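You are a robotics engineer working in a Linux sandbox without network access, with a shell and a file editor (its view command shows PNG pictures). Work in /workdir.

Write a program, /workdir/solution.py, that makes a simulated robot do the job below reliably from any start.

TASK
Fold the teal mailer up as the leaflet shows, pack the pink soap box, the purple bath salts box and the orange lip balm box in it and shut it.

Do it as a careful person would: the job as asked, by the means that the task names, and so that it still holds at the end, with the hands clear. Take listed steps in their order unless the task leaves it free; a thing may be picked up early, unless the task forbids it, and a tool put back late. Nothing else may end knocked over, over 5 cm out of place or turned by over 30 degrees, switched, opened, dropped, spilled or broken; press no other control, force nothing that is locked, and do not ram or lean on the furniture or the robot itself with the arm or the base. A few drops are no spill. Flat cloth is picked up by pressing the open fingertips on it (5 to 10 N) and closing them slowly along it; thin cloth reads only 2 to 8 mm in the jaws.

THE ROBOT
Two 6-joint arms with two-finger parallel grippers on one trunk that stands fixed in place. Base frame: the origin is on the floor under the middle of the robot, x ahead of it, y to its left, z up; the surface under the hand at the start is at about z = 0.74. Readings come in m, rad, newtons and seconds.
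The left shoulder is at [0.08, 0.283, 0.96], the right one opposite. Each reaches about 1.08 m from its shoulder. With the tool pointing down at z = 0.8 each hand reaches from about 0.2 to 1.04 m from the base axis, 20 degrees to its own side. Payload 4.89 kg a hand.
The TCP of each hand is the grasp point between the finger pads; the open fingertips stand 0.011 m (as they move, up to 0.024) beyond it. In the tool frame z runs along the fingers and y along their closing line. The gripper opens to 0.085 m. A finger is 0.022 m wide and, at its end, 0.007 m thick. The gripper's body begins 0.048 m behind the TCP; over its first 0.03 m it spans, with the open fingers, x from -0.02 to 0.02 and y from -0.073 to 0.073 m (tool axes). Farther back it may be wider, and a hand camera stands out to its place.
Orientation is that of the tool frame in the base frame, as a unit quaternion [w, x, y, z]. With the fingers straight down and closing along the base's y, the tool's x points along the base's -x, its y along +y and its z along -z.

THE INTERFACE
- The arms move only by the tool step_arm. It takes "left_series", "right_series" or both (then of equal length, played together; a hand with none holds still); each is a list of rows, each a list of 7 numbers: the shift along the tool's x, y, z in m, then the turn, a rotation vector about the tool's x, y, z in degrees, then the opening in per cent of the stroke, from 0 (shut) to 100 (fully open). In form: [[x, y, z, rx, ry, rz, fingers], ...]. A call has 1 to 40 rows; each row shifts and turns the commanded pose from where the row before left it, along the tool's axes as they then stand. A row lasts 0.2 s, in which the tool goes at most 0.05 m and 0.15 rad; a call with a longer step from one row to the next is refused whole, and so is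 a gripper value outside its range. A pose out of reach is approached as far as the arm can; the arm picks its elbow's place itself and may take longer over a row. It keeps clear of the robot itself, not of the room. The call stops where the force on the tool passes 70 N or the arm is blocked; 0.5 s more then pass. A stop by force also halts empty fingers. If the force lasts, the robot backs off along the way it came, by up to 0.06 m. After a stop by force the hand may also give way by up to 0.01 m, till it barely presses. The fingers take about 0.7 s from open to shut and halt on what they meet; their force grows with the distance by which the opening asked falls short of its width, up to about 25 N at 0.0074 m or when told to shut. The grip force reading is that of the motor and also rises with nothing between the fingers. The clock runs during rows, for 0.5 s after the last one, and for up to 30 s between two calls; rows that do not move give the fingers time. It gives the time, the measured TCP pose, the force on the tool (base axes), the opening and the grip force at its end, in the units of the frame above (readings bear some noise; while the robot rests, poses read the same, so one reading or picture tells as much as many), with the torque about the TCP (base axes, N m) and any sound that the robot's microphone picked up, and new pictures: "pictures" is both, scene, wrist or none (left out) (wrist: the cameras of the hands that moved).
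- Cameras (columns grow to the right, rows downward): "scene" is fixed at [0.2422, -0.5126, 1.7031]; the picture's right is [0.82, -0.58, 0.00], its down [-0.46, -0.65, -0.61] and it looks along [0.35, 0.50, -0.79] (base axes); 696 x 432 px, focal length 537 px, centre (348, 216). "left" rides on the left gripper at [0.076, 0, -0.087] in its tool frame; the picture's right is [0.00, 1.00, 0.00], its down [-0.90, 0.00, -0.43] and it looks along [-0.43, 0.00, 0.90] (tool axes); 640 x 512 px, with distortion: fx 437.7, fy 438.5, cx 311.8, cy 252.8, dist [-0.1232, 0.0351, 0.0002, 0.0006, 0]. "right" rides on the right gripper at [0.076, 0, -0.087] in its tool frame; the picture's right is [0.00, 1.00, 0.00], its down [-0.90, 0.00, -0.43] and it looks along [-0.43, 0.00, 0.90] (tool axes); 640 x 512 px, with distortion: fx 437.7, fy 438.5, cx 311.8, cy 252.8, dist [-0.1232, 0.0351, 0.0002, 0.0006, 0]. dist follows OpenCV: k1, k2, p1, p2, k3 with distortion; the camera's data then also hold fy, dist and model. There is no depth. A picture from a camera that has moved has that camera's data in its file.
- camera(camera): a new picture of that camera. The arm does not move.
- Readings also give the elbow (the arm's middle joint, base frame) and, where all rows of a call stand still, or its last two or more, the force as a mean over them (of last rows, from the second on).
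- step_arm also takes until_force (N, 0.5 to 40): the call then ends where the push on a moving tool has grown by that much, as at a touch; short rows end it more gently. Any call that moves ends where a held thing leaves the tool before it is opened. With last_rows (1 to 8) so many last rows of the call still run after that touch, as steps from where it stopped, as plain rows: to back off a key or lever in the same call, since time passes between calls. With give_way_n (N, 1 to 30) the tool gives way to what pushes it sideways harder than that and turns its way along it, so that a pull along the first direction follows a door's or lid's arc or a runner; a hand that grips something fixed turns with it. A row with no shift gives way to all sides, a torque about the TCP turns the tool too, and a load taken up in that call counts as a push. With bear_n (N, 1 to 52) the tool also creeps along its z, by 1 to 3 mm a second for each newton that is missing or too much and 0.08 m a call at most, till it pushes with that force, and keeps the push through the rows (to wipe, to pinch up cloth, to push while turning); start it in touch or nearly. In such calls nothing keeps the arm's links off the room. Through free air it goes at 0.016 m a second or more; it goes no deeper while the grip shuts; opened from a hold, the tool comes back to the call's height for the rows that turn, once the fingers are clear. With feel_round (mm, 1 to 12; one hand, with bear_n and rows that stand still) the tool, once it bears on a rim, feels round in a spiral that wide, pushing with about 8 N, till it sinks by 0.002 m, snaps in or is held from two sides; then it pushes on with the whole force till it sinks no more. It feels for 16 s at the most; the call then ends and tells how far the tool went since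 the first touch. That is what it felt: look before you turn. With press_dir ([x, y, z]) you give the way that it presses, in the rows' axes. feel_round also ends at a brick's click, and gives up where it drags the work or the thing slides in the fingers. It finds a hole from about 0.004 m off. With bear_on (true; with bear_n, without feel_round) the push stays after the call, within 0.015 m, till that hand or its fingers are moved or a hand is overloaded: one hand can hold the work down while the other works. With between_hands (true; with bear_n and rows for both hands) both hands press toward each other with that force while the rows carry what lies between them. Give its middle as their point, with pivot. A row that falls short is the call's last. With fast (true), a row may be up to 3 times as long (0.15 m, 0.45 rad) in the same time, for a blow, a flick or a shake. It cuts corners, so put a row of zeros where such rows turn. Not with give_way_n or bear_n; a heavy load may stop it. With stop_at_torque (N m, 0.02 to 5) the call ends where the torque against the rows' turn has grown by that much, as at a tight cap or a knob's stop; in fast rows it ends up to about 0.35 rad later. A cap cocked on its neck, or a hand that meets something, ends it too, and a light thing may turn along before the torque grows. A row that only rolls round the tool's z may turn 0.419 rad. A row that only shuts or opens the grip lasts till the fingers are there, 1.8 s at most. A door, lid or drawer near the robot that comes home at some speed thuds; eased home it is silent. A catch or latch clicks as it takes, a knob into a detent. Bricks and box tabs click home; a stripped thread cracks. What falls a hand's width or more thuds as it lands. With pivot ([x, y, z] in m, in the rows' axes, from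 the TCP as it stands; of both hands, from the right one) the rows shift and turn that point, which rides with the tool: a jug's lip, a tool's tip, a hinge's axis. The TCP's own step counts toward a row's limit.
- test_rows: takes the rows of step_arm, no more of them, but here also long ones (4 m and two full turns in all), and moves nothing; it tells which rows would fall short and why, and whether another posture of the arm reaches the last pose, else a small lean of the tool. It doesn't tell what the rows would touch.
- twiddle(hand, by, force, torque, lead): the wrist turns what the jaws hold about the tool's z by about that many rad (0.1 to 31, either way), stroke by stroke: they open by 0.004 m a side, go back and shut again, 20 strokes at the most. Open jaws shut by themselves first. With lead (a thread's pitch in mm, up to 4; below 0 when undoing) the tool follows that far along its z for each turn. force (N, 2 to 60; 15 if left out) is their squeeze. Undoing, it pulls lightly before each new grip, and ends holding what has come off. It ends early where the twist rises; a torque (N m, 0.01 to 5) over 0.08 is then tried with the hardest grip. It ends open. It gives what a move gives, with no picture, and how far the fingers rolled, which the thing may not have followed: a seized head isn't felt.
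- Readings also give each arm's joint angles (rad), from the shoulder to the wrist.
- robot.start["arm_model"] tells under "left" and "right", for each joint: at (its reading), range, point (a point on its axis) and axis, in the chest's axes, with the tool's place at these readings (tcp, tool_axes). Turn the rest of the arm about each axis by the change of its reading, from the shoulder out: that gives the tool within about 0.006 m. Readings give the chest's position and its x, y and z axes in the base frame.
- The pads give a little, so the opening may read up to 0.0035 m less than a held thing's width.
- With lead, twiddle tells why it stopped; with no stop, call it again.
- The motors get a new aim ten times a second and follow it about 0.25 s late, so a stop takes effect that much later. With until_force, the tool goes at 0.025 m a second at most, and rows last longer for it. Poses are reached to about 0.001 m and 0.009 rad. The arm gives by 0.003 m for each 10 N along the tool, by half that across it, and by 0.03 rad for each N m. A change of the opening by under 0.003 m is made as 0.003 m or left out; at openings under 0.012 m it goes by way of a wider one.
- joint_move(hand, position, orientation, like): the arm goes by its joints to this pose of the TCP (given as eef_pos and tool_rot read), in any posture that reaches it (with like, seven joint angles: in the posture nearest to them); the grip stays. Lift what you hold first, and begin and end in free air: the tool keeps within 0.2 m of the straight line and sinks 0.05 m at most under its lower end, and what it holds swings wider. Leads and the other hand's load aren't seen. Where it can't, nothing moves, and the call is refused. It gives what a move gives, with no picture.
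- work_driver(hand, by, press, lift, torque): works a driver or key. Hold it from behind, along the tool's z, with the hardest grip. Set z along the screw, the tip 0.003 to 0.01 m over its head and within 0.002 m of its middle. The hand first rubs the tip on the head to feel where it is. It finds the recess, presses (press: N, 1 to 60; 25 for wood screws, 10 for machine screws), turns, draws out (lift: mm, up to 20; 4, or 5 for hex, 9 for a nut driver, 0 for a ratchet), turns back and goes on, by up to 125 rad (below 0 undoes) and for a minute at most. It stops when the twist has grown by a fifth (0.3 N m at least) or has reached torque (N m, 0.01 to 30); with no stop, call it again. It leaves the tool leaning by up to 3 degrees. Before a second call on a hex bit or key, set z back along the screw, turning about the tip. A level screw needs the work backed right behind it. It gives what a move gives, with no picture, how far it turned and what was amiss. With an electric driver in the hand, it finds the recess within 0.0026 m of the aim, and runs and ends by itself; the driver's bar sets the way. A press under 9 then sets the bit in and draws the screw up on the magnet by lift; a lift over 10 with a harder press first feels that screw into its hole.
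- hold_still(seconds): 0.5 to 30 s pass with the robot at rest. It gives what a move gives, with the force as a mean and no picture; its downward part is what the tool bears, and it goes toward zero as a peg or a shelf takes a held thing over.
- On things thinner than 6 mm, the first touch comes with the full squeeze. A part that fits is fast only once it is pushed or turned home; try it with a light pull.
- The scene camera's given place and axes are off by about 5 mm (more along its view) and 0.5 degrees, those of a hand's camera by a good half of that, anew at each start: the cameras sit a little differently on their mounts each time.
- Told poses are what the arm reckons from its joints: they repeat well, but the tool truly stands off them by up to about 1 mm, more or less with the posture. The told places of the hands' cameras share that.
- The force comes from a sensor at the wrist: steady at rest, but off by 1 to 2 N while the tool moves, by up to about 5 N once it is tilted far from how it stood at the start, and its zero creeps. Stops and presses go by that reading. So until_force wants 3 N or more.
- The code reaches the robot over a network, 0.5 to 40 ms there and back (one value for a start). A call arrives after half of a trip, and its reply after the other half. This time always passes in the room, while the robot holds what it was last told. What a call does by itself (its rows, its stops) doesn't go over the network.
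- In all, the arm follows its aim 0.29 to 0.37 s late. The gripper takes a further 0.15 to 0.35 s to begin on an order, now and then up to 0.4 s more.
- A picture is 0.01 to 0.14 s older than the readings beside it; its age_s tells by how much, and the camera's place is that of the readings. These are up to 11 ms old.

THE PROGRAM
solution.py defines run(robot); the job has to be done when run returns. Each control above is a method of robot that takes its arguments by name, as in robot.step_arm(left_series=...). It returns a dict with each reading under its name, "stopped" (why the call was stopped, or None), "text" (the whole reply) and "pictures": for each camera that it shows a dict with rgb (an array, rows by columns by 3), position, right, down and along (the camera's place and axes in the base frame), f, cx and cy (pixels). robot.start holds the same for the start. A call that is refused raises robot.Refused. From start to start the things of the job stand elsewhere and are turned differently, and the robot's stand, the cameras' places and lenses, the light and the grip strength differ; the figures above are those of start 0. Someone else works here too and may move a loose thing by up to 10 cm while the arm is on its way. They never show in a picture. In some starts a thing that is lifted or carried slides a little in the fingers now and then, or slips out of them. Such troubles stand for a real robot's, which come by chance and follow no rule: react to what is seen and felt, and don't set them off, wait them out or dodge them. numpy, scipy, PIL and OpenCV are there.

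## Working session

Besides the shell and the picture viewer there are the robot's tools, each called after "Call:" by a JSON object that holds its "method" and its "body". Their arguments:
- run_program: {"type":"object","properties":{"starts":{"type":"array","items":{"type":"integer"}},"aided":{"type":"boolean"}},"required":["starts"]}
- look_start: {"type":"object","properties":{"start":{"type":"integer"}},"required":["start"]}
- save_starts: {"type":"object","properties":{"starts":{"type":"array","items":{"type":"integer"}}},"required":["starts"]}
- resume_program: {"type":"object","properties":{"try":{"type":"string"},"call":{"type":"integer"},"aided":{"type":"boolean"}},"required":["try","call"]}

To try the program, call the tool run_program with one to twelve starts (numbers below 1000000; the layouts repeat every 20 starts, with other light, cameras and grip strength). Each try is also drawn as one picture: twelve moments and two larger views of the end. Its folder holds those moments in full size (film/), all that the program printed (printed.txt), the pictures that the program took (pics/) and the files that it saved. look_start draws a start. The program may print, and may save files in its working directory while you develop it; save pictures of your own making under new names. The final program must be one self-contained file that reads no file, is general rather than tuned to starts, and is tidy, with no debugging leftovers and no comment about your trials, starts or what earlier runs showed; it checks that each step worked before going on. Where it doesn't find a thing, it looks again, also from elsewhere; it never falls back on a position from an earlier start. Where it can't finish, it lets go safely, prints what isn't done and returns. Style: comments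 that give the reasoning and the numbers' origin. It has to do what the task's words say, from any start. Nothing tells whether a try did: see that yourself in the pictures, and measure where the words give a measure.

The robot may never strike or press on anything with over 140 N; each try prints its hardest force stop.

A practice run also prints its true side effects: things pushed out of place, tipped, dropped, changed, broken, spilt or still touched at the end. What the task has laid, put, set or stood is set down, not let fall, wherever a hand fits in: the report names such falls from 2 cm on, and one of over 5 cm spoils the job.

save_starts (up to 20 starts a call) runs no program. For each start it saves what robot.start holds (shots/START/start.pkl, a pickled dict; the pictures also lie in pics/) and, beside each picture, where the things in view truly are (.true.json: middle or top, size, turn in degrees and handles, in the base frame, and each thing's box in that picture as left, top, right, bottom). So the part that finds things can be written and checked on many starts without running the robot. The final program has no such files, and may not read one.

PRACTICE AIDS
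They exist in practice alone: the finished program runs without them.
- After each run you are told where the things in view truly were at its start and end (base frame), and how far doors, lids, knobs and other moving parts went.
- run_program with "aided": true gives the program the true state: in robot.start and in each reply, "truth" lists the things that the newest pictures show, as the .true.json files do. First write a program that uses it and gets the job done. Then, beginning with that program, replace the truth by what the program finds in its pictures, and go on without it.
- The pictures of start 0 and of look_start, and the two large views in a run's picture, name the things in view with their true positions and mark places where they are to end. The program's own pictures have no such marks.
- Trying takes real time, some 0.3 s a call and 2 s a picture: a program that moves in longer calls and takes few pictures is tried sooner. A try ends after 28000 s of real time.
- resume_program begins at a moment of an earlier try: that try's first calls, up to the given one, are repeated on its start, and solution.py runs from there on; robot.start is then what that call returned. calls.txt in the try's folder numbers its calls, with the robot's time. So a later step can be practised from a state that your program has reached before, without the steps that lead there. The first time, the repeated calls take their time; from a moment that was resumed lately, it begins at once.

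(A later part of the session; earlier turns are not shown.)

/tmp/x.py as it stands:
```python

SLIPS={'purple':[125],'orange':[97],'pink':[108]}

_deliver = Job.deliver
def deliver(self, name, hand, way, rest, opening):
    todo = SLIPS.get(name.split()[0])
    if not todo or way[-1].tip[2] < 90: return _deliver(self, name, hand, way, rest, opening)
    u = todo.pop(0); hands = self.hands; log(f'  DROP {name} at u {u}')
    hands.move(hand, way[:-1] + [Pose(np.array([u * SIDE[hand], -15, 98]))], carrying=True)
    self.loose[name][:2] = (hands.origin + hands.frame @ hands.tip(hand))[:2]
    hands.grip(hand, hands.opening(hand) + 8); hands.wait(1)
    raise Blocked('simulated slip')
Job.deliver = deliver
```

```bash
cd /workdir; cat src/6_job.py
```

```text
# ------------------------------------------------------------------ the job

Step = namedtuple('Step', 'name done attempt tries', defaults=[5])
CLEAR = 265                        # fingertips at this height pass over the upright lid and flap
SHOULDER = {LEFT: np.array([60, 420, 220]), RIGHT: np.array([60, -420, 220])}   # the arms' second joints
GRIP_POINT = np.array([0, 60, CARD])    # the middle of the flat blank's area
SCOOP_ROOM = np.array([(-255, 0, 0), (255, 0, 0), (0, 315, 0)])     # where fingers ride on the table
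ORBIT = 18                         # radius of the circles in which the blank is slid while it is turned
# The hand's outermost points, from the fingertips along its axes: knuckles, camera, plug, wrist.
HAND_OUTLINE = np.array([(0, 73, -70), (0, -73, -70), (96, 17, -115), (96, -17, -115), (60, 0, -120), (-55, 0, -110),
                         (38, 0, -200), (-38, 0, -200), (0, 38, -200), (0, -38, -200)])
LOW = 36                           # the fingertips carry a box at this height: 30 mm over the table
SQUEEZE = 3                        # asked under a box's width: about 10 N, which a light carton bears

INSIDE = 85                        # from the middle to an inner wall


def carried(points, pose):
    """Points of the mailer's (or a box's) frame in the room."""
    return points @ turn(Z, pose[2]).T + (pose[0], pose[1], 0)


def box_rim(name, pose):
    return carried(item_edges(ITEMS[name], 8)[0], pose)


class Job:
    def __init__(self, robot):
        self.hands = Hands(robot)
        self.state = {'x': 600, 'y': 150, 'yaw': 0, **dict.fromkeys(HINGES, 0.0), **dict.fromkeys(MOUNT_SPREAD, 0.0)}
        self.expected = {}          # what the last attempt should have changed
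        self.free = set()           # hinges that have been worked on, and that no locked wall holds
        self.locked = set()         # sides whose wall has clicked home
        self.views = []             # the newest pictures of the mailer
        self.loose = {}             # boxes on the table: x, y, yaw in the room
        self.packed = {}            # boxes in the mailer: u, v, yaw in its frame
        self.balked = []            # grasps at a box that met something, and are not to be repeated
        self.moved_for = None       # the box that the tray was last moved away from
        self.table = None
        self.last_look = None       # the arms' readings at that time: while they stand, nothing has been moved
        self.calibrated = False

    def stages(self):
        """Lists of steps, in the leaflet's order."""
        def folding(name, hinge, least, attempt, *arguments):
            return Step(name, lambda: self.state[hinge] > least or Lid(self.state).tucked, lambda: attempt(*arguments))

        def placing(place, *slack):
            return Step('bring the mailer into reach',
                        lambda: self.is_at(place, *slack) or Lid(self.state).tucked or self.moved_for in self.loose,
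                        lambda: self.bring_to(place), 10)

        def for_sides(make):
            return [make(side) for side in (RIGHT, LEFT)]

        front, back, sides = self.work_places()
        lid_up = Step('raise the lid', lambda: Lid(self.state).angle < 17 or Lid(self.state).tucked, self.raise_lid)
        return [
            [placing(front), Step('calibrate the cameras', lambda: self.calibrated, self.calibrate),
             folding('fold the front wall up', 'front wall', 66, self.fold_front)],
            [placing(back), folding('fold the back wall up', 'back wall', 66, self.fold_back)],
            [placing(sides, 30, 9),
             *for_sides(lambda side: Step(f'fold the {side} ears in', lambda: not self.open_ears(side),
                                          lambda: self.fold_ears(side))),
             *for_sides(lambda side: Step(f'lock the {side} wall', lambda: side in self.locked,
                                          lambda: self.fold_side(side)))],
            [lid_up, placing(sides, 60, 15),
             *(Step(f'pack the {name}', lambda name=name: name in self.packed, lambda name=name: self.pack(name), 8)
               for name in ITEMS)],
            [lid_up, placing(sides, 60, 15),
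             *for_sides(lambda side: folding(f'fold the {side} wing in', side + ' wing', 81, self.fold_wing, side)),
             folding('fold the flap in', 'flap', 40, self.fold_flap),
             Step('shut the lid', lambda: Lid(self.state).angle > 85, self.shut_lid)]]

    def work_through(self, stage):
        """Attempt the first step that is not done and look at the outcome, until the last one is done."""
        tries = Counter()
        while not stage[-1].done():
            step = next(step for step in stage if not step.done())
            tries[step.name] += 1
            if tries[step.name] > step.tries:
                raise GiveUp(f'could not {step.name}')
            self.expected = {}
            self.hands.work_in(*pose_of(self.state))
            try:
                step.attempt()
            except Blocked as why:
                print(f'{step.name}: {why}')
            self.look()

    # -------------------------------------------------------------- looking

    def pictures(self, aims):
        """Move the hands' cameras; aims gives (target, eye) in the room for each hand."""
        self.hands.work_in()
        try:
            self.hands.move_both({hand: [looking_at(*aim), Pose()] for hand, aim in aims.items()})
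        except Blocked:
            pass                    # a picture tells its camera's place, wherever the hand has got to
        return [self.hands.picture(hand) for hand in aims]

    def overview(self, shift=0):
        """Pictures of the whole table from 490 mm, each hand on its own side and well off the left wall."""
        views = []
        for x, tilt in ((380, 5), (600, 10), (800, 22)):
            targets = {LEFT: np.array([x + shift, 300, 0]), RIGHT: np.array([x + shift, -170 + 2 * shift, 0])}
            views += self.pictures({hand: (target, target + 490 * (cos(tilt) * Z - sin(tilt) * U))
                                    for hand, target in targets.items()})
        return views

    def survey(self):
        for shift in (0, 50, -40):
            views = self.overview(shift)
            if self.find_mailer(views, 340, 180) and all([self.find_box(name, views, (650, 50), 600) for name in ITEMS]):
                self.table = Table(views, self.state, self.loose.values())
                return
        raise GiveUp('could not find the mailer and the three boxes')

    def withdraw(self):
        """Let go, and lift both hands straight up."""
        hands = self.hands
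        for hand in SIDE:           # fingers that press on the card are spread a little too, but hold nothing
            pressing = hands.width[hand] > 20 and hands.force(hand)[2] > 15
            if hands.opening(hand) > hands.width[hand] + 2 and not pressing:
                hands.grip(hand, hands.opening(hand) + 16)
        for _ in range(3):
            low = [hand for hand in SIDE if hands.tip(hand, felt=True)[2] < CLEAR - 15]
            try:
                if low:
                    hands.move_both({hand: hands.rising(hand, CLEAR) for hand in low})
                return
            except Blocked as why:
                print(f'lifting the hands: {why}')

    def look(self):
        """Fit the model to pictures from the front left and the front right."""
        if self.hands.reading is self.last_look:
            return
        self.withdraw()
        x, y, _ = pose_of({**self.state, **self.expected})
        middle = np.array([np.clip(x, 430, 660) - 120, np.clip(y, -20, 170), 410])    # where both arms get to
        self.views = self.pictures({hand: ((x + 20, y, 40), middle - 140 * SIDE[hand] * V) for hand in SIDE})
        if not (self.find_mailer(self.views, 130, 45)
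                or any(self.find_mailer(self.overview(shift), 340, 180) for shift in (0, 50))):
            raise GiveUp('lost sight of the mailer')
        self.last_look = self.hands.reading

    def look_again(self, hand):
        """Taking hold may shift the mailer: fit its pose to a picture from where the other hand waits."""
        views = [self.hands.picture(hand)]
        self.state = fit_edges(self.state, POSE_SPREAD, views, mailer_outline, (14, 10, 6, 3, 2))
        self.hands.work_in(*pose_of(self.state))

    def card_at(self, hand, spots):
        """Whether a hand's camera sees card, and not the table, at these places of the mailer's frame."""
        view = self.hands.picture(hand)
        return view.pick(view.vote, view.project(carried(spots, pose_of(self.state)), self.state)).mean() > 0.5

    def find_mailer(self, views, span, spin):
        self.free |= set(self.expected) & set(HINGES)
        state = follow_mailer(self.state, self.expected, self.free, views, span, spin)
        if state:
            self.state, self.expected, self.views = state, {}, views
        return bool(state)

    def find_box(self, name, views, around, span):
        found = find_item(ITEMS[name], views, self.state, around, span)
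        if found is not None:
            self.loose[name] = found
        return found is not None

    def calibrate(self):
        """A camera that sits off its told place sees the blank move as the hand rolls. Fitting one
        blank to pictures at three rolls tells how each camera sits."""
        views = []
        for roll in (180, 90, 270):
            targets = {hand: carried(np.array([150 * SIDE[hand], 50, 0]), pose_of(self.state)) for hand in SIDE}
            views += self.pictures({hand: (target, target + turn(Z, roll) @ (120, 0, 390))
                                    for hand, target in targets.items()})
        state = fit_edges(self.state, {**POSE_SPREAD, **MOUNT_SPREAD}, views, mailer_outline, (12, 8, 5, 3, 2, 2))
        if on_teal(state, views) > 0.85 and np.linalg.norm(pose_of(state) - pose_of(self.state)) < 12:
            self.state, self.calibrated = state, True

    # -------------------------------------------------------------- making room

    def work_places(self):
        """Where the mailer is to lie, its front toward the robot. For the front wall a finger rides
        on the table 145 mm before it; for the back wall the arm has to get behind the flap; for the
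        side walls the left arm, which stands 520 mm out from the middle, has to clear the room's wall."""
        table = self.table
        x = max(450, table.front + 145)
        places = np.array([(x, 110, -90), (x, 110, -90) if x < 510 else (max(510, table.front + 45), 160, -90),
                           (min(x, max(560, table.front + 100)), table.wall - 560, -90)])
        for place in places[:2]:
            place[1] += max(range(0, 121, 15), key=lambda by: min(
                20, table.clearance(carried(EDGE_PLACE, place + (0, by, 0))).min()))
        return places

    def is_at(self, place, far=20, askew=7):
        off = pose_of(self.state) - place
        return np.hypot(*off[:2]) < far and abs(nearest(off[2], 0, 360)) < askew

    @staticmethod
    def swept(points, route):
        """The places that points of the mailer's frame pass on its way through these poses."""
        return np.vstack([carried(points, a + share * (b - a)) for a, b in zip(route, route[1:])
                          for share in np.linspace(0, 1, 2 + int(np.linalg.norm((b - a) * (1, 1, 4)) / 20))])[:, :2]

    def route_to(self, place):
        """Poses on the way there: straight, or by a spot with room to turn the blank round."""
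        start = pose_of(self.state)
        goal = np.array([*place[:2], nearest(place[2], start[2], 360)])
        routes = [[start, goal]]
        if abs(goal[2] - start[2]) > 35:
            for spot in grid(self.table.front + np.arange(130, 420, 40), self.table.wall - np.arange(280, 481, 40), [0]):
                routes.append([start, *([*(spot - turn(Z, yaw) @ GRIP_POINT)[:2], yaw] for yaw in (start[2], goal[2])), goal])

        def cost(route):
            squeeze = max(0, 25 + ORBIT - self.table.clearance(self.swept(EDGE_PLACE[::2], route)).min())
            return 40 * squeeze + 30 * len(route) + np.linalg.norm(np.diff(route, axis=0)[:, :2], axis=1).sum()

        return min(map(np.array, routes), key=cost)

    def bring_to(self, place):
        """Drag the mailer there. While it is flat, first clear the boxes from all the room it will take."""
        if len(self.locked) == 2:
            return self.pull(place)
        if self.state['front wall'] > 30:
            return self.drag(place)
        route = self.route_to(place)
        later = self.work_places() + (0, 0, route[-1][2] + 90)
        blank = np.vstack([EDGE_PLACE[::2], SPOT_PLACE, SCOOP_ROOM])
        taken = cKDTree(np.vstack([self.swept(blank[:-len(SCOOP_ROOM)], route), self.swept(blank, later[:2]),
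                                   self.swept(blank[np.abs(blank[:, 1]) < 70], later[1:])]))
        for name in ITEMS:
            if taken.query(box_rim(name, self.loose[name])[:, :2])[0].min() < 20:
                self.set_aside(name, taken)
                self.look()
        self.drag(next((pose for pose in route[1:] if not self.is_at(pose)), place))

    def drag(self, place):
        """Press the open fingers on the card, which slides more easily on the table than under them."""
        hands, start = self.hands, pose_of(self.state)
        spin = nearest(place[2] - start[2], 0, 360)
        if self.state['back wall'] < 30:
            point, width, axes = GRIP_POINT, STROKE, tool(170 - spin / 2)
        else:
            point, width, axes = np.array([0, -5, CARD]), 70, turn(Z, start[2]) @ tool(-90, 0, -18)     # under the flap
        here, there = carried(point, start), carried(point, place)
        self.step_aside(RIGHT)
        hands.move(LEFT, [Pose(here - 140 * axes[:, 2] + 140 * Z, axes, width), Pose(here - 140 * axes[:, 2])])
        hands.move(LEFT, [Pose(here + 3 * Z - gap * axes[:, 2]) for gap in (18, 10, 3)])
        hands.press(LEFT, 20)
        self.expected = dict(zip(('x', 'y', 'yaw'), (*place[:2], start[2] + spin)))
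        # The table grips the card further out than the fingers do, so the card only turns with them while
        # it slides, 4.5 mm for each degree. Where the way is shorter than that, the hand circles on it.
        length = np.linalg.norm(there - here)
        laps = np.ceil((4.5 * abs(spin) - length) / (2 * np.pi * ORBIT)) if 3 * abs(spin) > length else 0
        way, first = [], hands.tip(LEFT)
        for share in steps(0, 1, 1 / max(1, abs(spin) / 3, 14 * laps)):
            circling = ORBIT * min(1, 4 * laps * share, 4 * laps * (1 - share)) * turn(Z, 360 * laps * share) @ U
            # The card lags behind the fingers by a tenth to a fifth.
            way.append(Pose(first + 1.15 * (there - here) * share + circling, turn(Z, 1.1 * spin * share) @ axes))
        hands.move(LEFT, way, step=9)
        hands.move(LEFT, hands.rising(LEFT, 0) + [Pose(way[-1].tip - 140 * way[-1].axes[:, 2])])
< truncated lines 266-579 >
...f.hands, np.array([*self.loose[name][:2], 0])
        width = min(span + 24, STROKE)
        low = 5 + 11 * abs(axes[2, 0]) + tip_length(span) - tip_length(width)    # they reach out as they close
        self.step_aside(OTHER[hand])
        above = place + 60 * unit((SHOULDER[hand] - place) * (1, 1, 0))     # an arm reaches less far high up
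        hands.move(hand, [Pose(above + 250 * Z, axes, width), Pose(place + 120 * Z), Pose(place + 60 * Z), Pose(place + (low + 22) * Z)])
        if hands.move(hand, [Pose(place + low * Z)], step=5, touch=8):
            self.balked.append(Pose(place, axes))
            raise Blocked('the fingers met something above the table')
        hands.grip(hand, span - SQUEEZE)
        if not span - SQUEEZE + 1.6 < hands.opening(hand) < span + 4:
            raise Blocked('the box is not between the fingers')
        return hands.tip(hand, felt=True)[2]

    def carry(self, name, hand, way, rest):
        """Carry a box along the way and lower it to rest, or till it touches. Tells whether it is down;
        a box that has slid in the fingers touches up to 12 mm early, one on top of another 18 mm."""
        hands = self.hands
        try:
            hands.move(hand, way, carrying=True)
            hands.move(hand, [Pose(rest + 0.5 * Z)], step=5, touch=6, carrying=True)
        except Blocked:
            if hands.opening(hand) > hands.width[hand] + 1.5:       # still held: set it down where it is
                hands.move(hand, [Pose(hands.tip(hand) * (1, 1, 0) + 8 * Z)], step=5, touch=6)
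            raise
        finally:                    # also where it has slipped out
            self.loose[name][:2] = (hands.origin + hands.frame @ hands.tip(hand))[:2]
        return hands.tip(hand, felt=True)[2] < rest[2] + 15

    def deliver(self, name, hand, way, rest, opening):
        """Set the held box down at rest. If something is in the way there, take it back."""
        hands, start = self.hands, self.hands.tip(hand)
        if not self.carry(name, hand, way, rest):
            self.balked.append(hands.in_room(way[0]))
            self.carry(name, hand, way[::-1], start)
            raise Blocked('the box met something above its place')
        hands.grip(hand, opening)

    def set_aside(self, name, taken):
        """Put a box down at the nearest place that is out of the mailer's way and easy to reach."""
        pose, table = self.look_at_box(name), self.table
        _, hand, axes, span = self.grasps(name, pose, list(SIDE))[0]
        others = [other[:2] for key, other in self.loose.items() if key != name]
        spots = grid(np.arange(max(360, table.front + 60), 940, 20), np.arange(-300, table.wall - 60, 20))
        paths = np.linspace(pose[:2], spots, 16)
        off_card = cKDTree(self.standing_card()[:, :2]).query(paths)[0]
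        # A box reaches 42 mm from its middle; each millimetre of room that is missing counts tenfold.
        cost = np.linalg.norm(spots - pose[:2], axis=1) / 2 + 10 * sum(np.maximum(0, missing) for missing in (
            80 - taken.query(spots)[0], 70 - table.clearance(spots), 110 - cdist(spots, others + [(0, 0)]).min(1),
            min(55, table.clearance(pose)) - table.clearance(paths).min(0),
            3 * (np.minimum(off_card[0], 70) - off_card.min(0))))
        options = []
        for index, spin in product(np.argsort(cost)[:150], (0, 45, -45, 90, -90)):
            if options and cost[index] > min(options)[0]:
                break
            way = [Pose(np.array([*pose[:2], LOW]), axes, span), Pose(np.array([*spots[index], LOW]), turn(Z, spin) @ axes, span)]
            hindrance = (self.hindrance(hand, Pose(np.array([*spots[index], 8]), way[1].axes, STROKE), name)
                         + self.carrying_hindrance(hand, way, name) / 2)
            awkward = not self.packing_grasp(name, np.array([*spots[index], pose[2] + spin]))
            options.append((cost[index] + 50 * hindrance + 150 * awkward + abs(spin) / 5, index, spin))
        _, index, spin = min(options)
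        height = self.pick(name, hand, axes, span)
        start, rest = self.hands.tip(hand), np.array([*spots[index], height])
        self.deliver(name, hand, [Pose(start + 30 * Z, axes), Pose(rest + 30 * Z, turn(Z, spin) @ axes)], rest, span + 16)
        self.loose[name][2] += spin

    def make_room(self, name):
        """A box has come to lie too near the tray to be taken. Move the tray to its left or right, whichever
        way is free, until the wing (130 mm from the middle) is clear of the hand (96 mm round the box)."""
        start, tray = pose_of(self.state), grid(np.linspace(-93, 93, 7), np.linspace(-58, 58, 5), [0])
        rims = np.vstack([box_rim(other, pose)[:, :2] for other, pose in self.loose.items()])

        def cost(place):
            passed = self.swept(tray, [start, place])[len(tray):]
            return abs(place[1] - start[1]) - 50 * min(10, cdist(passed, rims).min() - 20, self.table.clearance(passed).min())

        self.moved_for = name
        self.hands.work_in(*start)
        self.pull(min((np.array([start[0], self.loose[name][1] + by, start[2]]) for by in (250, -250)), key=cost))

    def place_inside(self, name):
        """The boxes lie side by side. The first two go as near to a side wall as the fingers allow, and
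        the last one into the middle of the gap. Gives the place along u, and the room to spare there."""
        half = ITEMS[name].width / 2
        places = np.arange(half + 14 - INSIDE, INSIDE - 14 - half + 1)
        spare = np.full(len(places), 99.0)
        for other, pose in self.packed.items():
            rim = box_rim(other, pose)[:, 0]
            spare = np.minimum(spare, np.maximum(rim.min() - places, places - rim.max()) - half)
        merit = spare if len(self.packed) == len(ITEMS) - 1 else 100 * np.minimum(spare, 8) + np.abs(places + 0.1)
        return places[np.argmax(merit)], spare[np.argmax(merit)]

    def way_in(self, name, hand, first):
        """The way of a held box from its first pose round the wing to the mailer's side. It stays low,
        where a slip does no harm, and turns the hand where there is room for that."""
        side, level, options = SIDE[hand], leaning(-90, LID_LEAN), []
        for wide, dv, turns in product({max(250, side * first.tip[0]), 250, 220, 290}, (0, -50, 50, -100), range(3)):
            places = (side * wide, first.tip[1] + dv), (side * wide, -15), (side * 220, -15)
            way = [first] + [Pose(np.array([*place, LOW]), level if k >= turns else first.axes, first.width)
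                             for k, place in enumerate(places)]
            length = np.linalg.norm(np.diff([pose.tip for pose in way], axis=0), axis=1).sum()
            hindrance = self.carrying_hindrance(hand, [self.hands.in_room(pose) for pose in way], name)
            options.append((hindrance + length / 50 + turns / 2, way))
        return min(options, key=lambda option: option[0])[1]

    def pack(self, name):
        hands = self.hands
        if self.find_inside(name) or self.note_inside(name, self.look_at_box(name)):
            return
        pose, mailer = self.loose[name], pose_of(self.state)
        grasp = self.packing_grasp(name, pose)
        if not grasp:
            if np.hypot(*(pose - mailer)[:2]) < 240 and self.grasps(name, pose, list(SIDE))[0][0] > 5:
                return self.make_room(name)
            return self.set_aside(name, cKDTree(carried(SPOT_PLACE, mailer)[:, :2]))
        _, hand, axes, span = grasp
        u, spare = self.place_inside(name)
        height = self.pick(name, hand, axes, span)
        hands.work_in(*pose_of(self.state))
        way = self.way_in(name, hand, Pose(hands.tip(hand) * (1, 1, 0) + LOW * Z, hands.frame.T @ axes, hands.width[hand]))
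        # Near a side wall the hand leans away from it. The box then lands on its lower edge, and drops
        # flat as the fingers open. Where no gap is left, it is laid on the others.
        side, lean, level = SIDE[hand], -np.sign(u) * np.interp(abs(u), (15, 45), (0, 18)), way[-1].axes
        rest = np.array([u + np.sign(lean) * span / 2 * (1 - cos(lean)) + height * sin(lean), 2,
                         CARD + span / 2 * abs(sin(lean)) + height * cos(lean) + 18 * (spare < 0)])
        axes = turn(V, lean) @ level
        way += [Pose(np.array([160 * side, -15, 98]), level), Pose(np.array([0.8 * rest[0], -12, 98]), axes)]
        self.deliver(name, hand, way, rest, span + 4 + 0.4 * abs(lean))
        hands.move(hand, [Pose(rest - 25 * axes[:, 2]), Pose(np.array([0, -20, 100]), level),
                          Pose(np.array([40 * side, -60, 180]))])
        self.look()
        self.find_inside(name)

    def find_inside(self, name):
        """On the dark card a box scores 1.4 and more even in glare, a cut edge of the card up to 0.9."""
        found = find_item(ITEMS[name], self.views, self.state, pose_of(self.state)[:2], 90, least=1.2)
        return found is not None and self.note_inside(name, found)

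    def note_inside(self, name, found):
        """Count a box as packed if this pose of it lies within the walls."""
        pose = pose_of(self.state)
        u, v, _ = np.array([*(found[:2] - pose[:2]), 0]) @ turn(Z, pose[2])
        if abs(u) < 80 and abs(v) < 45:
            self.packed[name] = np.array([u, v, found[2] - pose[2]])
            self.loose.pop(name, None)
        return name in self.packed

    # -------------------------------------------------------------- shutting the lid

    def pinch_front(self, holder, start):
        """One hand takes the front wall between its fingers, while the other one waits at start."""
        hands, side, v = self.hands, SIDE[holder], -56.5 - 45 * cos(self.state['front wall'])
        hands.move_both({holder: [Pose(np.array([90 * side, v - 25, 290]), tool(-90 + 90 * side, 20 * side), 24),
                                  Pose(np.array([70 * side, v - 25, 130]))],
                         OTHER[holder]: [Pose(start.tip * (1, 1, 0) + 290 * Z, start.axes, 0), start]})
        hands.move(holder, [Pose(np.array([44 * side, v, 80])), Pose(np.array([32 * side, v, 46]))], step=25)
        hands.grip(holder, 0)

    def release_front(self, holder):
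        """Leave toward the robot, or the fingers' linkage would brush a wing."""
        self.hands.grip(holder, 24)
        tip, side = self.hands.tip(holder), SIDE[holder]
        self.hands.move(holder, [Pose(tip + (10 * side, 0, 30)), Pose(tip + (20 * side, -35, 60))])

    def fold_wing(self, hand):
        """A wing under 82 degrees would land on the side wall; up to 95 does no harm."""
        hands, side, lid = self.hands, SIDE[hand], Lid(self.state)
        self.expected = {hand + ' wing': 90}
        self.pinch_front(OTHER[hand], Pose(np.array([230 * side, -20, 150]), tool(-90 + 120 * side)))
        first = lid.wing_pose(side, -22)
        hands.move(hand, [Pose(np.array([230 * side, first.tip[1] + 10, 140]), first.axes), first]
                   + [lid.wing_pose(side, angle) for angle in steps(-22, 160, 8)])
        hands.wait(3)
        hands.move(hand, [lid.wing_pose(side, angle) for angle in steps(160, 65, 16)] + [Pose(np.array([200 * side, -30, 150]))])
        self.release_front(OTHER[hand])

    def fold_flap(self):
        hands, lid, angle = self.hands, Lid(self.state), self.state['flap']
        self.expected = {'flap': 55}
        edge = lid.flap_pose(angle).tip
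        self.pinch_front(RIGHT, Pose(np.array([-160, 0, 290]), tool(-90)))
        hands.move(LEFT, [Pose(edge + 35 * Z), Pose(edge + 4 * Z)])
        hands.move(LEFT, [Pose(edge - 6 * Z)], step=3)
        hands.move(LEFT, [lid.flap_pose(a) for a in steps(angle + 12, 112, 4)])
        back_off = [lid.flap_pose(a) for a in steps(112, 55, 14)]
        hands.move(LEFT, back_off + [Pose(back_off[-1].tip + 40 * Z)])
        self.release_front(RIGHT)

    def hold_right_wall(self, start):
        """The right hand presses on the wall top beside the lid, while the left one waits at start."""
        holding = tool(0, 25)
        self.hands.move_both({LEFT: [start._replace(tip=np.array([-80, -40, 300]))],
                              RIGHT: [Pose(np.array([170, -60, 290]), holding, 24), Pose(np.array([150, -35, 130]))]})
        self.hands.hold(RIGHT, np.array([98.5, -30, 64]), holding, 24, force=20)

    def raise_lid(self):
        """A lid that has come down without shutting is bent back by the flap's edge, to begin again."""
        lid, keys = Lid(self.state), [(0, 40, 10, STROKE), (60, 30, 16, 60), (110, 20, 16, 40)]
        lever = (lid.edge - lid.hinge)[1:] * (-1, 1)
        swing, angle = Swing(lid.hinge - 10 * U - CARD / 2 * Z, -V, np.hypot(*lever), -180), bearing(lever)
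        self.expected = {'lid': 8}
        self.hold_right_wall(swing.outside(keys, angle - 4))
        self.bend(LEFT, swing, keys, angle - 4, angle + lid.angle + 45, angle + lid.angle - 25)
        self.hands.move(RIGHT, self.hands.rising(RIGHT, 90))

    def shut_lid(self):
        """The flap has to be bent to 122 degrees to pass inside the front wall. Once its edge is 20 mm in,
        the front finger lets go and the rear one presses the lid down; the wings and the flap hold it."""
        hands, lid, flap = self.hands, Lid(self.state), self.state['flap'] - 5
        self.expected = {'lid': 89, 'flap': 90, 'left wing': 89, 'right wing': 89}
        first = lid.press_pose(55, 22, 70) if lid.tucked else lid.corner_pose(lid.angle, flap, radius=40, slack=10)
        self.hold_right_wall(first)
        hands.move(LEFT, [Pose(first.tip + 70 * Z), Pose(first.tip + 30 * Z), first])
        if not lid.tucked:
            hands.move(LEFT, [lid.corner_pose(lid.angle, a, 0, np.interp(a, (50, 110), (40, 36)), np.interp(a, (100, 112), (10, 0)))
                              for a in steps(flap, 112, 6.5)])
            hands.move(LEFT, [lid.corner_pose(a, np.interp(a, (0, 40), (112, 122)), np.interp(a, (0, 60), (0, 30)),
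                                              np.interp(a, (55, 72), (36, 28))) for a in steps(lid.angle, 72, 3.5)])
            hands.move(LEFT, [lid.press_pose(73, 22, 42, 80)])
        hands.move(LEFT, [lid.press_pose(a, np.interp(a, (74, 88), (22, 15)), 70) for a in steps(73, 92, 2)])
        hands.wait(3)
        hands.move(LEFT, [Pose(hands.tip(LEFT) + 30 * Z)], step=8)
        hands.move(RIGHT, hands.rising(RIGHT, 90))
        hands.wait(4)               # a lid that is going to creep open has time to show it


def run(robot):
    job, left_to_do = Job(robot), []
    try:
        job.survey()
        left_to_do = job.stages()
        while left_to_do:
            job.work_through(left_to_do[0])
            left_to_do.pop(0)
        print('The mailer is folded, packed and shut.')
    except (GiveUp, robot.Refused) as why:
        job.withdraw()
        undone = [step.name for stage in left_to_do for step in stage if not step.done()]
        print(f'Stopped: {why}. Not done: {", ".join(undone) or "the whole job"}.')
```

```bash
cd /workdir; sed -n 228,545p src/6_job.py | cut -c1-170 | sed -n 200,320p
```

```text
            way, rolled = [backing_pose(side, angle) for angle in steps(outer, 91, 3.5)], 115
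        else:
            outer, curls = min(outer, RAISED - 3), np.linspace(max(rolled, 33 - outer), max(rolled + 18, CURL), 9)
            way, rolled = [raise_pose(side, outer, angle) for angle in curls], curls[-1]
            way += [raise_pose(side, angle, rolled) for angle in steps(outer, RAISED, 3.5)]
            outside = way[0]._replace(tip=way[0].tip + 26 * side * U)
        hands.move(hand, [outside._replace(tip=outside.tip + 70 * Z), outside])
        hands.move(hand, way, step=8)
        if self.card_at(hand, grid(side * np.arange(125, 146, 5), np.arange(-45, -14, 10), [CARD])):
            raise Blocked('the outer wall has stayed down')
        return rolled

    def fold_side(self, hand):
        """Raise the outer wall, roll the inner wall over the ears and press its tabs into the floor."""
        hands, side, holder = self.hands, SIDE[hand], OTHER[hand]
        outer, top, inner = (self.state[f'{hand} {name}'] for name in SIDE_PANELS[:3])
        self.expected = {f'{hand} {name}': angle for name, angle in zip(SIDE_PANELS, (outer, top, max(inner, 45 - top)))}
        self.hold_floor(holder, Pose(np.array([220 * side, 0, 170]), tool(-90)))
        rolled = self.raise_side(hand, outer, top + inner)
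        self.expected = {**{f'{hand} {name}': 90 for name in SIDE_PANELS}, 'front wall': 89, 'back wall': 88}
        hands.clicked = False
        try:
            for _ in range(3):
                hands.move(hand, [roll_pose(side, angle) for angle in steps(rolled, 133, 5)])
                if holder not in self.locked:
                    self.hold_ears(holder)
                self.press_home(hand)
                if hands.clicked:
                    break
                rolled = 160
        finally:                    # a wall that springs against both fingers would take the mailer up with them
            hands.grip(hand, STROKE)
            hands.move(hand, [side_pose(side, (side * hands.tip(hand)[0], height), 0, STROKE) for height in (60, 110)], step=12)
        self.look()
        # A wall that is not held by its tabs springs back to about 50 degrees.
        if self.state[hand + ' outer wall'] > 78 and (hands.clicked or outer > 78):
            self.locked.add(hand)
            held = {f'{hand} {name}': 90 for name in SIDE_PANELS}
            if holder in self.locked:
                held.update({'front wall': 89.5, 'back wall': 89.5})
            self.state.update(held)
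            self.free -= set(held)

    def hold_ears(self, hand):
        """The front and back walls lean out, which lifts their ears into the way of the wall top. Two
        fingers on the other two ears draw both walls in until the ears stand on the floor, at 92 degrees.
        Then they give back 4, since beyond 91 the walls themselves are in the wall top's way."""
        hands, side = self.hands, SIDE[hand]
        walls = np.clip([self.state['front wall'], self.state['back wall']], 60, 84)
        first = chamfer_pose(side, *walls)
        hands.move(hand, hands.rising(hand, 60) + [Pose(np.array([70 * side, -10, 130]), first.axes, first.width)]
                   + [Pose(first.tip + z * Z) for z in (35, 9, 5)])
        hands.press(hand, 14, rows=6)
        sunk = (hands.tip(hand) - first.tip) * Z
        poses = [chamfer_pose(side, *walls + share * (97 - walls)) for share in steps(0, 1, 4 / (194 - walls.sum()))]
        poses += [chamfer_pose(side, angle, angle) for angle in (95, 93, 93)]
        for pose in poses:          # one call each, since the fingers follow their orders late
            hands.move(hand, [pose._replace(tip=pose.tip + sunk)])

    def press_home(self, hand):
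        """Finish the roll and pinch the two walls together, which puts the tabs over their slots. The
        palm then presses the wall top down; against the friction that takes up to 50 N."""
        hands, side, holder = self.hands, SIDE[hand], OTHER[hand]
        hands.move(hand, [roll_pose(side, angle) for angle in steps(133, 172, 3)]
                   + [side_pose(side, (88, 24), 0, 13, PALM_LEAN), side_pose(side, (90, 24), 0, 5, PALM_LEAN), Pose()])
        hands.move(holder, hands.rising(holder, 100) + [Pose(np.array([-150 * side, -40, 180]))])
        hands.grip(hand, 13)        # the mailer is free now, and lines itself up with the fingers
        hands.grip(hand, 5)
        if 7.5 < hands.opening(hand) < 12.5:    # three layers of card; wider, the wall top sits on an ear
            for force in (35, 51, 51, 51):
                hands.press(hand, force, rows=7)
                if hands.clicked and force > 50:
                    break
        hands.grip(hand, 24)
        hands.move(hand, [Pose(hands.tip(hand, felt=True) + 12 * lid_dir(PALM_LEAN))], step=10)

    # -------------------------------------------------------------- the boxes

    def standing_card(self):
        """Points on the edges of the card that stands up, and one far away in case there is none."""
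        card = folded(panel_frames(self.state), EDGE_PANEL, EDGE_PLACE)
        return np.vstack([card[card[:, 2] > 20], 1e4 * U])

    def hindrance(self, hand, pose, name):
        """By how many mm a hand's pose is out of reach, or too near the room's wall or other things."""
        tip, axes, width = pose
        wrist = tip - 266 * axes[:, 2]
        fingers = tip + grid([-11, 11], [-width / 2 - 10, width / 2 + 10], [0]) @ axes.T
        body = tip + HAND_OUTLINE @ axes.T
        # The hand comes from above, so card that stands beside or over a part of it is in its way.
        # The mailer is so light that it is pushed off unfelt: being near it counts threefold.
        card = self.standing_card()
        gap = np.hypot(cdist(body[:, :2], card[:, :2]), np.maximum(body[:, 2:] - card[:, 2], 0)).min()
        others = np.vstack([box_rim(other, place) for other, place in self.loose.items()
                            if other != name and tip[2] < 30] + [1e4 * U])
        roll = nearest(bearing(axes[:, 0]) - 180 - 30 * SIDE[hand], 0, 360)
        return sum(max(0, excess) for excess in (
            np.linalg.norm(wrist - SHOULDER[hand]) - 875, 330 - tip[0], abs(roll) - 160,
            max(wrist[1] + (180 if hand == LEFT else 60), body[:, 1].max()) + 20 - self.table.wall,
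            8 - cdist(fingers[:, :2], others[:, :2]).min(),
            3 * (25 - gap), 3 * (55 - cdist([tip], card).min()),
            (10 - self.table.clearance(body).min()) / 2, (55 - self.table.clearance(tip)) * (tip[2] >= 30)))

    def carrying_hindrance(self, hand, way, name):
        """The hindrances every 30 mm or 20 degrees along a way through these poses in the room, added up."""
        total = 0
        for a, b in zip(way, way[1:]):
            count = 1 + int(max(np.linalg.norm(b.tip - a.tip) / 30, abs(self.hands.split_turn(hand, a.axes, b.axes)[1]) / 20))
            total += sum(self.hindrance(hand, pose, name) for pose in self.hands.rows(hand, a, b, count)[1])
        return total

    def grasps(self, name, pose, hands, quarters=range(4), leans=(0, 15, -15, 28, -28)):
        """Ways to take a box, the best first: (hindrance, hand, axes, the width between the fingers)."""
        item, options = ITEMS[name], []
        for hand, quarter, lean in product(hands, quarters, leans):
            axes, span = leaning(pose[2] + 90 * quarter, lean), item.length if quarter % 2 else item.width
            hindrance = self.hindrance(hand, Pose(np.array([*pose[:2], 8]), axes, min(span + 24, STROKE)), name)
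            hindrance += 20 * sum(np.linalg.norm(old.tip[:2] - pose[:2]) < 20 and np.trace(old.axes.T @ axes) > 2.9
                                  for old in self.balked)       # the same place, and within 18 degrees
```

```bash
cd /workdir; dev/mk; time dev/mockall 2>&1 | tail -30; cat dev/x_slip.py
```

```text
0   ARMS 72 fold the back wall up  0.009
1   ARMS 60 fold the back wall up  0.009
2   ARMS 60 fold the back wall up  0.009
3   ARMS 72 fold the back wall up  0.009
4   ARMS 62 fold the back wall up  0.008
5   ARMS 60 fold the back wall up  0.009
6   ARMS 68 fold the back wall up  0.012
7   ARMS 60 fold the back wall up  0.009
8   ARMS 60 fold the back wall up  0.009
9   ARMS 68 fold the back wall up  0.012
10   ARMS 73 fold the back wall up  0.009
11   ARMS 81 fold the back wall up  0.012
12   ARMS 60 fold the back wall up  0.009
13   ARMS 72 fold the back wall up  0.009
14   ARMS 68 fold the back wall up  0.005
15   ARMS 60 fold the back wall up  0.009
16   ARMS 68 fold the back wall up  0.005
17   ARMS 60 fold the back wall up  0.009
18   ARMS 68 fold the back wall up  0.005
19   ARMS 60 fold the back wall up  0.009
0:855s/16 1:807s/22 2:838s/21 3:858s/12 4:873s/7 5:861s/13 6:844s/31 7:823s/22 8:875s/11 9:882s/9 10:844s/21 11:921s/23 12:839s/27 13:886s/3 14:901s/30 15:880s/12 16:875s/33 17:861s/10 18:854s/20 19:834s/11

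_deliver = Job.deliver
def deliver(self, name, hand, way, rest, opening):
    todo = SLIPS.get(name.split()[0])
    if not todo or way[-1].tip[2] < 90: return _deliver(self, name, hand, way, rest, opening)
    u = todo.pop(0); hands = self.hands; log(f'  DROP {name} at u {u}')
    hands.move(hand, way[:-1] + [Pose(np.array([u * SIDE[hand], -15, 98]))], carrying=True)
    self.loose[name][:2] = (hands.origin + hands.frame @ hands.tip(hand))[:2]
    hands.grip(hand, hands.opening(hand) + 8); hands.wait(1)
    raise Blocked('simulated slip')
Job.deliver = deliver
real	2m56.920s
user	5m42.075s
sys	0m0.353s
```

```bash
cd /workdir; sed -n 545,590p src/6_job.py; (echo; echo "SLIPS={'purple':[125],'orange':[97],'pink':[108]}"; cat dev/x_slip.py) > /tmp/x.py; dev/mk resume=069_start34:24 extra=/tmp/x.py "stop=wing in"
```

```text
                                  for old in self.balked)       # the same place, and within 18 degrees
            reach = np.linalg.norm(pose[:2] - SHOULDER[hand][:2])
            options.append((10 * hindrance + abs(lean) + span + 10 * axes[0, 0] + reach / 20, hindrance, hand, axes, span))
        return [option[1:] for option in sorted(options, key=lambda option: option[0])]

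    def packing_grasp(self, name, pose):
        """The grasp across the box's width that suits the mailer, by the hand on its side, if there is one."""
        middle = self.state['y'] if self.locked else self.work_places()[2, 1]
        grasp = self.grasps(name, pose, [RIGHT if pose[1] < middle - INSIDE else LEFT], (0, 2), [LID_LEAN])[0]
        return grasp if grasp[0] < 3 else None

    def step_aside(self, hand):
        self.hands.work_in()
        self.hands.move(hand, [Pose(np.array([420, -310 * SIDE[hand], 300]), tool(180), 0)])

    def look_at_box(self, name):
        """Find a box anew from close by, just before it is taken; if it is gone, search the table.
        Of two views from different sides, one is clear of glare and of the upright lid."""
        for _ in range(3):
            x, y, _ = self.loose[name]
            hand = RIGHT if y < self.table.wall - 650 else LEFT
            self.step_aside(OTHER[hand])
            views = []
            for eye in ((min(x - 130, 720), y), (min(x - 50, 640), y + 55 * np.sign(y - self.state['y']))):
                views += self.pictures({hand: ((x, y, 0), np.array([eye[0], min(eye[1], self.table.wall - 260), 390]))})
            if not (self.find_box(name, views, (x, y), 130)
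                    or any(self.find_box(name, self.overview(shift), (650, 50), 600) for shift in (0, 50))):
                raise GiveUp(f'could not find the {name}')
            if np.linalg.norm(self.loose[name][:2] - (x, y)) < 50:      # else it was not in the picture's middle
                break
        return self.loose[name]

    def pick(self, name, hand, axes, span):
        """Take a box by its sides, the fingertips 5 mm off the table. Gives the tips' height."""
        hands, place = self.hands, np.array([*self.loose[name][:2], 0])
        width = min(span + 24, STROKE)
        low = 5 + 11 * abs(axes[2, 0]) + tip_length(span) - tip_length(width)    # they reach out as they close
        self.step_aside(OTHER[hand])
        above = place + 60 * unit((SHOULDER[hand] - place) * (1, 1, 0))     # an arm reaches less far high up
        hands.move(hand, [Pose(above + 250 * Z, axes, width), Pose(place + 120 * Z), Pose(place + 60 * Z), Pose(place + (low + 22) * Z)])
        if hands.move(hand, [Pose(place + low * Z)], step=5, touch=8):
            self.balked.append(Pose(place, axes))
            raise Blocked('the fingers met something above the table')
        hands.grip(hand, span - SQUEEZE)
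        if not span - SQUEEZE + 1.6 < hands.opening(hand) < span + 4:
            raise Blocked('the box is not between the fingers')
resume 069_start34 call 278
```

Call:
{"method": "resume_program", "body": {"try": "069_start34", "call": 278, "aided": true}}

```text
start 34: the program ran to its end; ended at 1206 s after 274 calls; force stops 0; side effects: none; picture: runs/081_start34/film.png
truly, at the start (base frame, m): teal mailer middle [0.664, 0.241, 0.741], turned -94.0 degrees; pink soap box middle [0.861, 0.505, 0.75], turned 135.0 degrees; teal mailer inside top [0.668, 0.241, 0.743], turned -94.0 degrees; purple bath salts box middle [0.735, -0.048, 0.749], turned -83.0 degrees; orange lip balm box middle [0.953, -0.042, 0.749], turned 18.0 degrees; teal mailer left front ear middle [0.584, 0.362, 0.741], turned to -0.0 degrees (shut 90.0, open 0.0); teal mailer right inner wall middle [0.651, 0.045, 0.741], turned to 0.0 degrees (shut 90.0, open 0.0); teal mailer front wall middle [0.576, 0.247, 0.741], turned to 0.0 degrees (shut 90.0, open 0.0); teal mailer right wall top middle [0.654, 0.08, 0.741], turned to 0.0 degrees (shut 90.0, open 0.0); teal mailer right front ear middle [0.569, 0.132, 0.741], turned to -0.0 degrees (shut 90.0, open 0.0); teal mailer right outer wall middle [0.656, 0.116, 0.741], turned to -0.0 degrees (shut 90.0, open 0.0); teal mailer left outer wall middle [0.672, 0.367, 0.741], turned to -0.0 degrees (shut 90.0, open 0.0); teal mailer left wall top middle [0.675, 0.403, 0.741], turned to 0.0 degrees (shut 90.0, open 0.0); teal mailer left inner wall middle [0.677, 0.438, 0.741], turned to 0.0 degrees (shut 90.0, open 0.0); teal mailer right back ear middle [0.744, 0.121, 0.741], turned to 0.0 degrees (shut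 90.0, open 0.0)
truly, at the end (base frame, m): teal mailer middle [0.59, 0.017, 0.741], turned -90.0 degrees; pink soap box middle [0.59, 0.026, 0.753], turned 179.0 degrees; teal mailer inside top [0.594, 0.017, 0.743], turned -90.0 degrees; purple bath salts box middle [0.592, -0.031, 0.752], turned 179.0 degrees; orange lip balm box middle [0.59, 0.076, 0.752], turned -1.0 degrees; teal mailer tuck flap middle [0.632, 0.016, 0.944], turned to 14.3 degrees (shut 90.0, open 0.0); teal mailer left lid wing middle [0.644, 0.122, 0.862], turned to -1.2 degrees (shut 90.0, open 0.0); teal mailer right lid wing middle [0.644, -0.09, 0.862], turned to -1.3 degrees (shut 90.0, open 0.0); teal mailer lid middle [0.644, 0.016, 0.861], turned to 2.7 degrees (shut 90.0, open 0.0); teal mailer left wall top middle [0.59, 0.107, 0.806], turned to 93.5 degrees (shut 90.0, open 0.0); teal mailer right wall top middle [0.59, -0.074, 0.807], turned to 89.0 degrees (shut 90.0, open 0.0); teal mailer left inner wall middle [0.59, 0.103, 0.774], turned to 85.9 degrees (shut 90.0, open 0.0); teal mailer left outer wall middle [0.59, 0.11, 0.774], turned to 89.6 degrees (shut 90.0, open 0.0); teal mailer right inner wall middle [0.59, -0.07, 0.775], turned to 90.4 degrees (shut 90.0, open 0.0); teal mailer right outer wall middle [0.59, -0.077, 0.774], turned to 89.6 degrees (shut 90.0, open 0.0); teal mailer front wall middle [0.534, 0.017, 0.774], turned to 90.0 degrees (shut 90.0, open 0.0)
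truly, parts that move: teal mailer left front ear turns from 90 (shut) to 0 (open) degrees: -0 at the start, -0 to 89.9 on the way, 89.5 at the end; teal mailer right inner wall turns from 90 (shut) to 0 (open) degrees: 0 at the start, 0 to 90.4 on the way, 90.4 at the end; teal mailer front wall turns from 90 (shut) to 0 (open) degrees: 0 at the start, 0 to 90.4 on the way, 90 at the end; teal mailer right wall top turns from 90 (shut) to 0 (open) degrees: 0 at the start, 0 to 89.3 on the way, 89 at the end; teal mailer right front ear turns from 90 (shut) to 0 (open) degrees: -0 at the start, -0 to 89.5 on the way, 89.5 at the end; teal mailer right outer wall turns from 90 (shut) to 0 (open) degrees: -0 at the start, -0 to 89.6 on the way, 89.6 at the end; teal mailer left outer wall turns from 90 (shut) to 0 (open) degrees: -0 at the start, -0 to 90.3 on the way, 89.6 at the end; teal mailer left wall top turns from 90 (shut) to 0 (open) degrees: 0 at the start, 0 to 94.8 on the way, 93.5 at the end
```

```bash
cd /workdir; cut -c1-200 runs/081_start34/log.txt | tail -90
```

```text
  look 1 (resume 279) 2.7s (595.2 26.1 -83.4) err(1.2 0.1 -0.4)
table front 490 wall 580 places [[635.0, 110.0, -90.0], [535.0, 160.0, -90.0], [590.0, 20.0, -90.0]]
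== lock the left wall [281] 672s
  again 2 moved(0.6 -0.8 1.0) err(-0.2 0.4 -0.5)
  card_at 3 -0.55
  look 4 (resume 328) 7.5s (582.0 31.0 -89.2) err(-0.0 0.0 -0.2)
== pack the purple bath salts box [330] 765s
  item 6 purple span 130: (769.8 -78.4 52.2) err(-1.2 0.6 -0.8)
  pick purple right span 46 cam 52 lean -12 at (769.8 -78.4 52.2)
    held w45.5 f7.9
  DROP purple bath salts box at u 125
    [341] 800s deliver: R(125.5 -14.5 96.7) F(0.5 0.4 -0.9) w53.2 | M(0 0 0) heard: thud
  !! pack the purple bath salts box: simulated slip
  look 7 (resume 344) 1.2s (583.2 31.1 -89.7) err(1.2 0.1 -0.7)
== pack the purple bath salts box [346] 806s
  item 9 purple span 130: (565.9 -95.0 -1.8) err(-1.1 0.0 -0.8)
  look 10 (resume 359) 1.1s (583.2 154.4 -90.4) err(1.2 0.4 -0.4)
== pack the purple bath salts box [361] 836s
  item 12 purple span 130: (565.9 -95.0 -1.9) err(-1.1 -0.0 -0.9)
  pick purple right span 46 cam -2 lean -12 at (565.9 -95.0 -1.9)
    held w45.5 f7.7
  look 13 (resume 376) 1.2s (583.0 154.2 -90.5) err(1.0 0.2 -0.5)
  item 14 purple span 90: (584.7 109.4 -0.9) err(0.7 0.4 -0.9)
== bring the mailer into reach [378] 876s
  look 15 (resume 386) 1.3s (589.7 20.0 -90.5) err(1.7 1.0 -0.5)
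== pack the orange lip balm box [388] 897s
  item 17 orange span 130: (954.1 -41.6 17.8) err(1.1 0.4 -0.2)
  item 18 orange span 130: (953.8 -41.6 17.7) err(0.8 0.4 -0.3)
  pick orange right span 30 cam -162 lean -28 at (953.8 -41.6 17.7)
    held w29.7 f9.2
  look 19 (resume 407) 1.2s (548.2 52.0 -72.7) err(-0.8 1.0 -0.5)
== bring the mailer into reach [409] 938s
  look 20 (resume 417) 1.1s (590.3 19.3 -90.4) err(1.3 0.3 -0.4) lid=3
== pack the orange lip balm box [419] 956s
  item 22 orange span 130: (808.6 219.4 17.1) err(0.6 0.4 -0.9)
  pick orange left span 30 cam -163 lean -12 at (808.6 219.4 17.1)
    held w29.7 f6.4
  DROP orange lip balm box at u 97
  !! pack the orange lip balm box: simulated slip
  look 23 (resume 433) 1.1s (590.7 19.2 -90.4) err(1.7 0.2 -0.4)
== pack the orange lip balm box [435] 984s
  item 25 orange span 130: (572.4 142.4 176.6) err(-1.6 27.4 -3.4)
  look 26 (resume 448) 1.1s (588.0 -109.4 -91.0) err(-1.0 -128.4 -1.0)
== pack the orange lip balm box [450] 1013s
  item 28 orange span 130: (572.0 141.8 176.4) err(-2.0 26.8 -3.6)
  pick orange left span 30 cam 176 lean -12 at (572.0 141.8 176.4)
    held w29.7 f7.6
  look 29 (resume 465) 1.0s (588.4 -109.5 -91.0) err(-0.6 0.5 -0.2)
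  item 30 orange span 90: (589.7 -54.2 177.8) err(0.7 0.8 -0.2)
== bring the mailer into reach [467] 1046s
  look 31 (resume 475) 0.9s (590.7 18.3 -90.7) err(1.7 0.3 -0.7)
== pack the pink soap box [477] 1067s
  item 33 pink span 130: (862.2 506.0 135.0) err(1.2 1.0 0.0)
  item 34 pink span 130: (862.0 505.7 135.0) err(1.0 0.7 0.0)
  pick pink left span 70 cam -135 lean -28 at (862.0 505.7 135.0)
    held w70.0 f20.0
  look 35 (resume 496) 1.2s (590.5 18.4 -90.8) err(1.5 0.4 -0.8)
== pack the pink soap box [498] 1106s
  item 37 pink span 130: (831.0 295.6 -0.6) err(1.0 0.6 -0.6)
  pick pink left span 46 cam 179 lean -12 at (831.0 295.6 -0.6)
    held w45.8 f18.6
  DROP pink soap box at u 108
  !! pack the pink soap box: simulated slip
  look 38 (resume 512) 1.2s (590.5 17.9 -90.6) err(1.5 0.9 -0.6)
== pack the pink soap box [514] 1136s
  item 40 pink span 130: (592.4 170.9 -0.1) err(1.4 0.9 -0.1)
  item 41 pink span 130: (592.0 170.7 -0.1) err(1.0 0.7 -0.1)
  pick pink left span 70 cam 90 lean 0 at (592.0 170.7 -0.1)
    held w70.0 f18.8
  look 42 (resume 533) 1.1s (590.6 17.5 -90.7) err(1.6 0.5 -0.7)
== pack the pink soap box [535] 1172s
  item 44 pink span 130: (590.9 320.2 -0.3) err(0.9 1.2 -0.3)
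  pick pink left span 46 cam 180 lean -12 at (590.9 320.2 -0.3)
    held w45.8 f18.9
    [546] 1198s carry: L(-8.7 1.7 16.3) F(0.4 0.2 1.3) w45.8 | M(1 -1 1) stopped in row 18 (left hand): the force on the tool changed by as much as 
  look 45 (resume 550) 1.1s (591.2 17.1 -90.6) err(1.2 0.1 -0.6)
  item 46 pink span 90: (590.6 26.6 -1.4) err(0.6 0.6 -0.4)
== fold the right wing in [552] 1205s
end [552] 1205s
```

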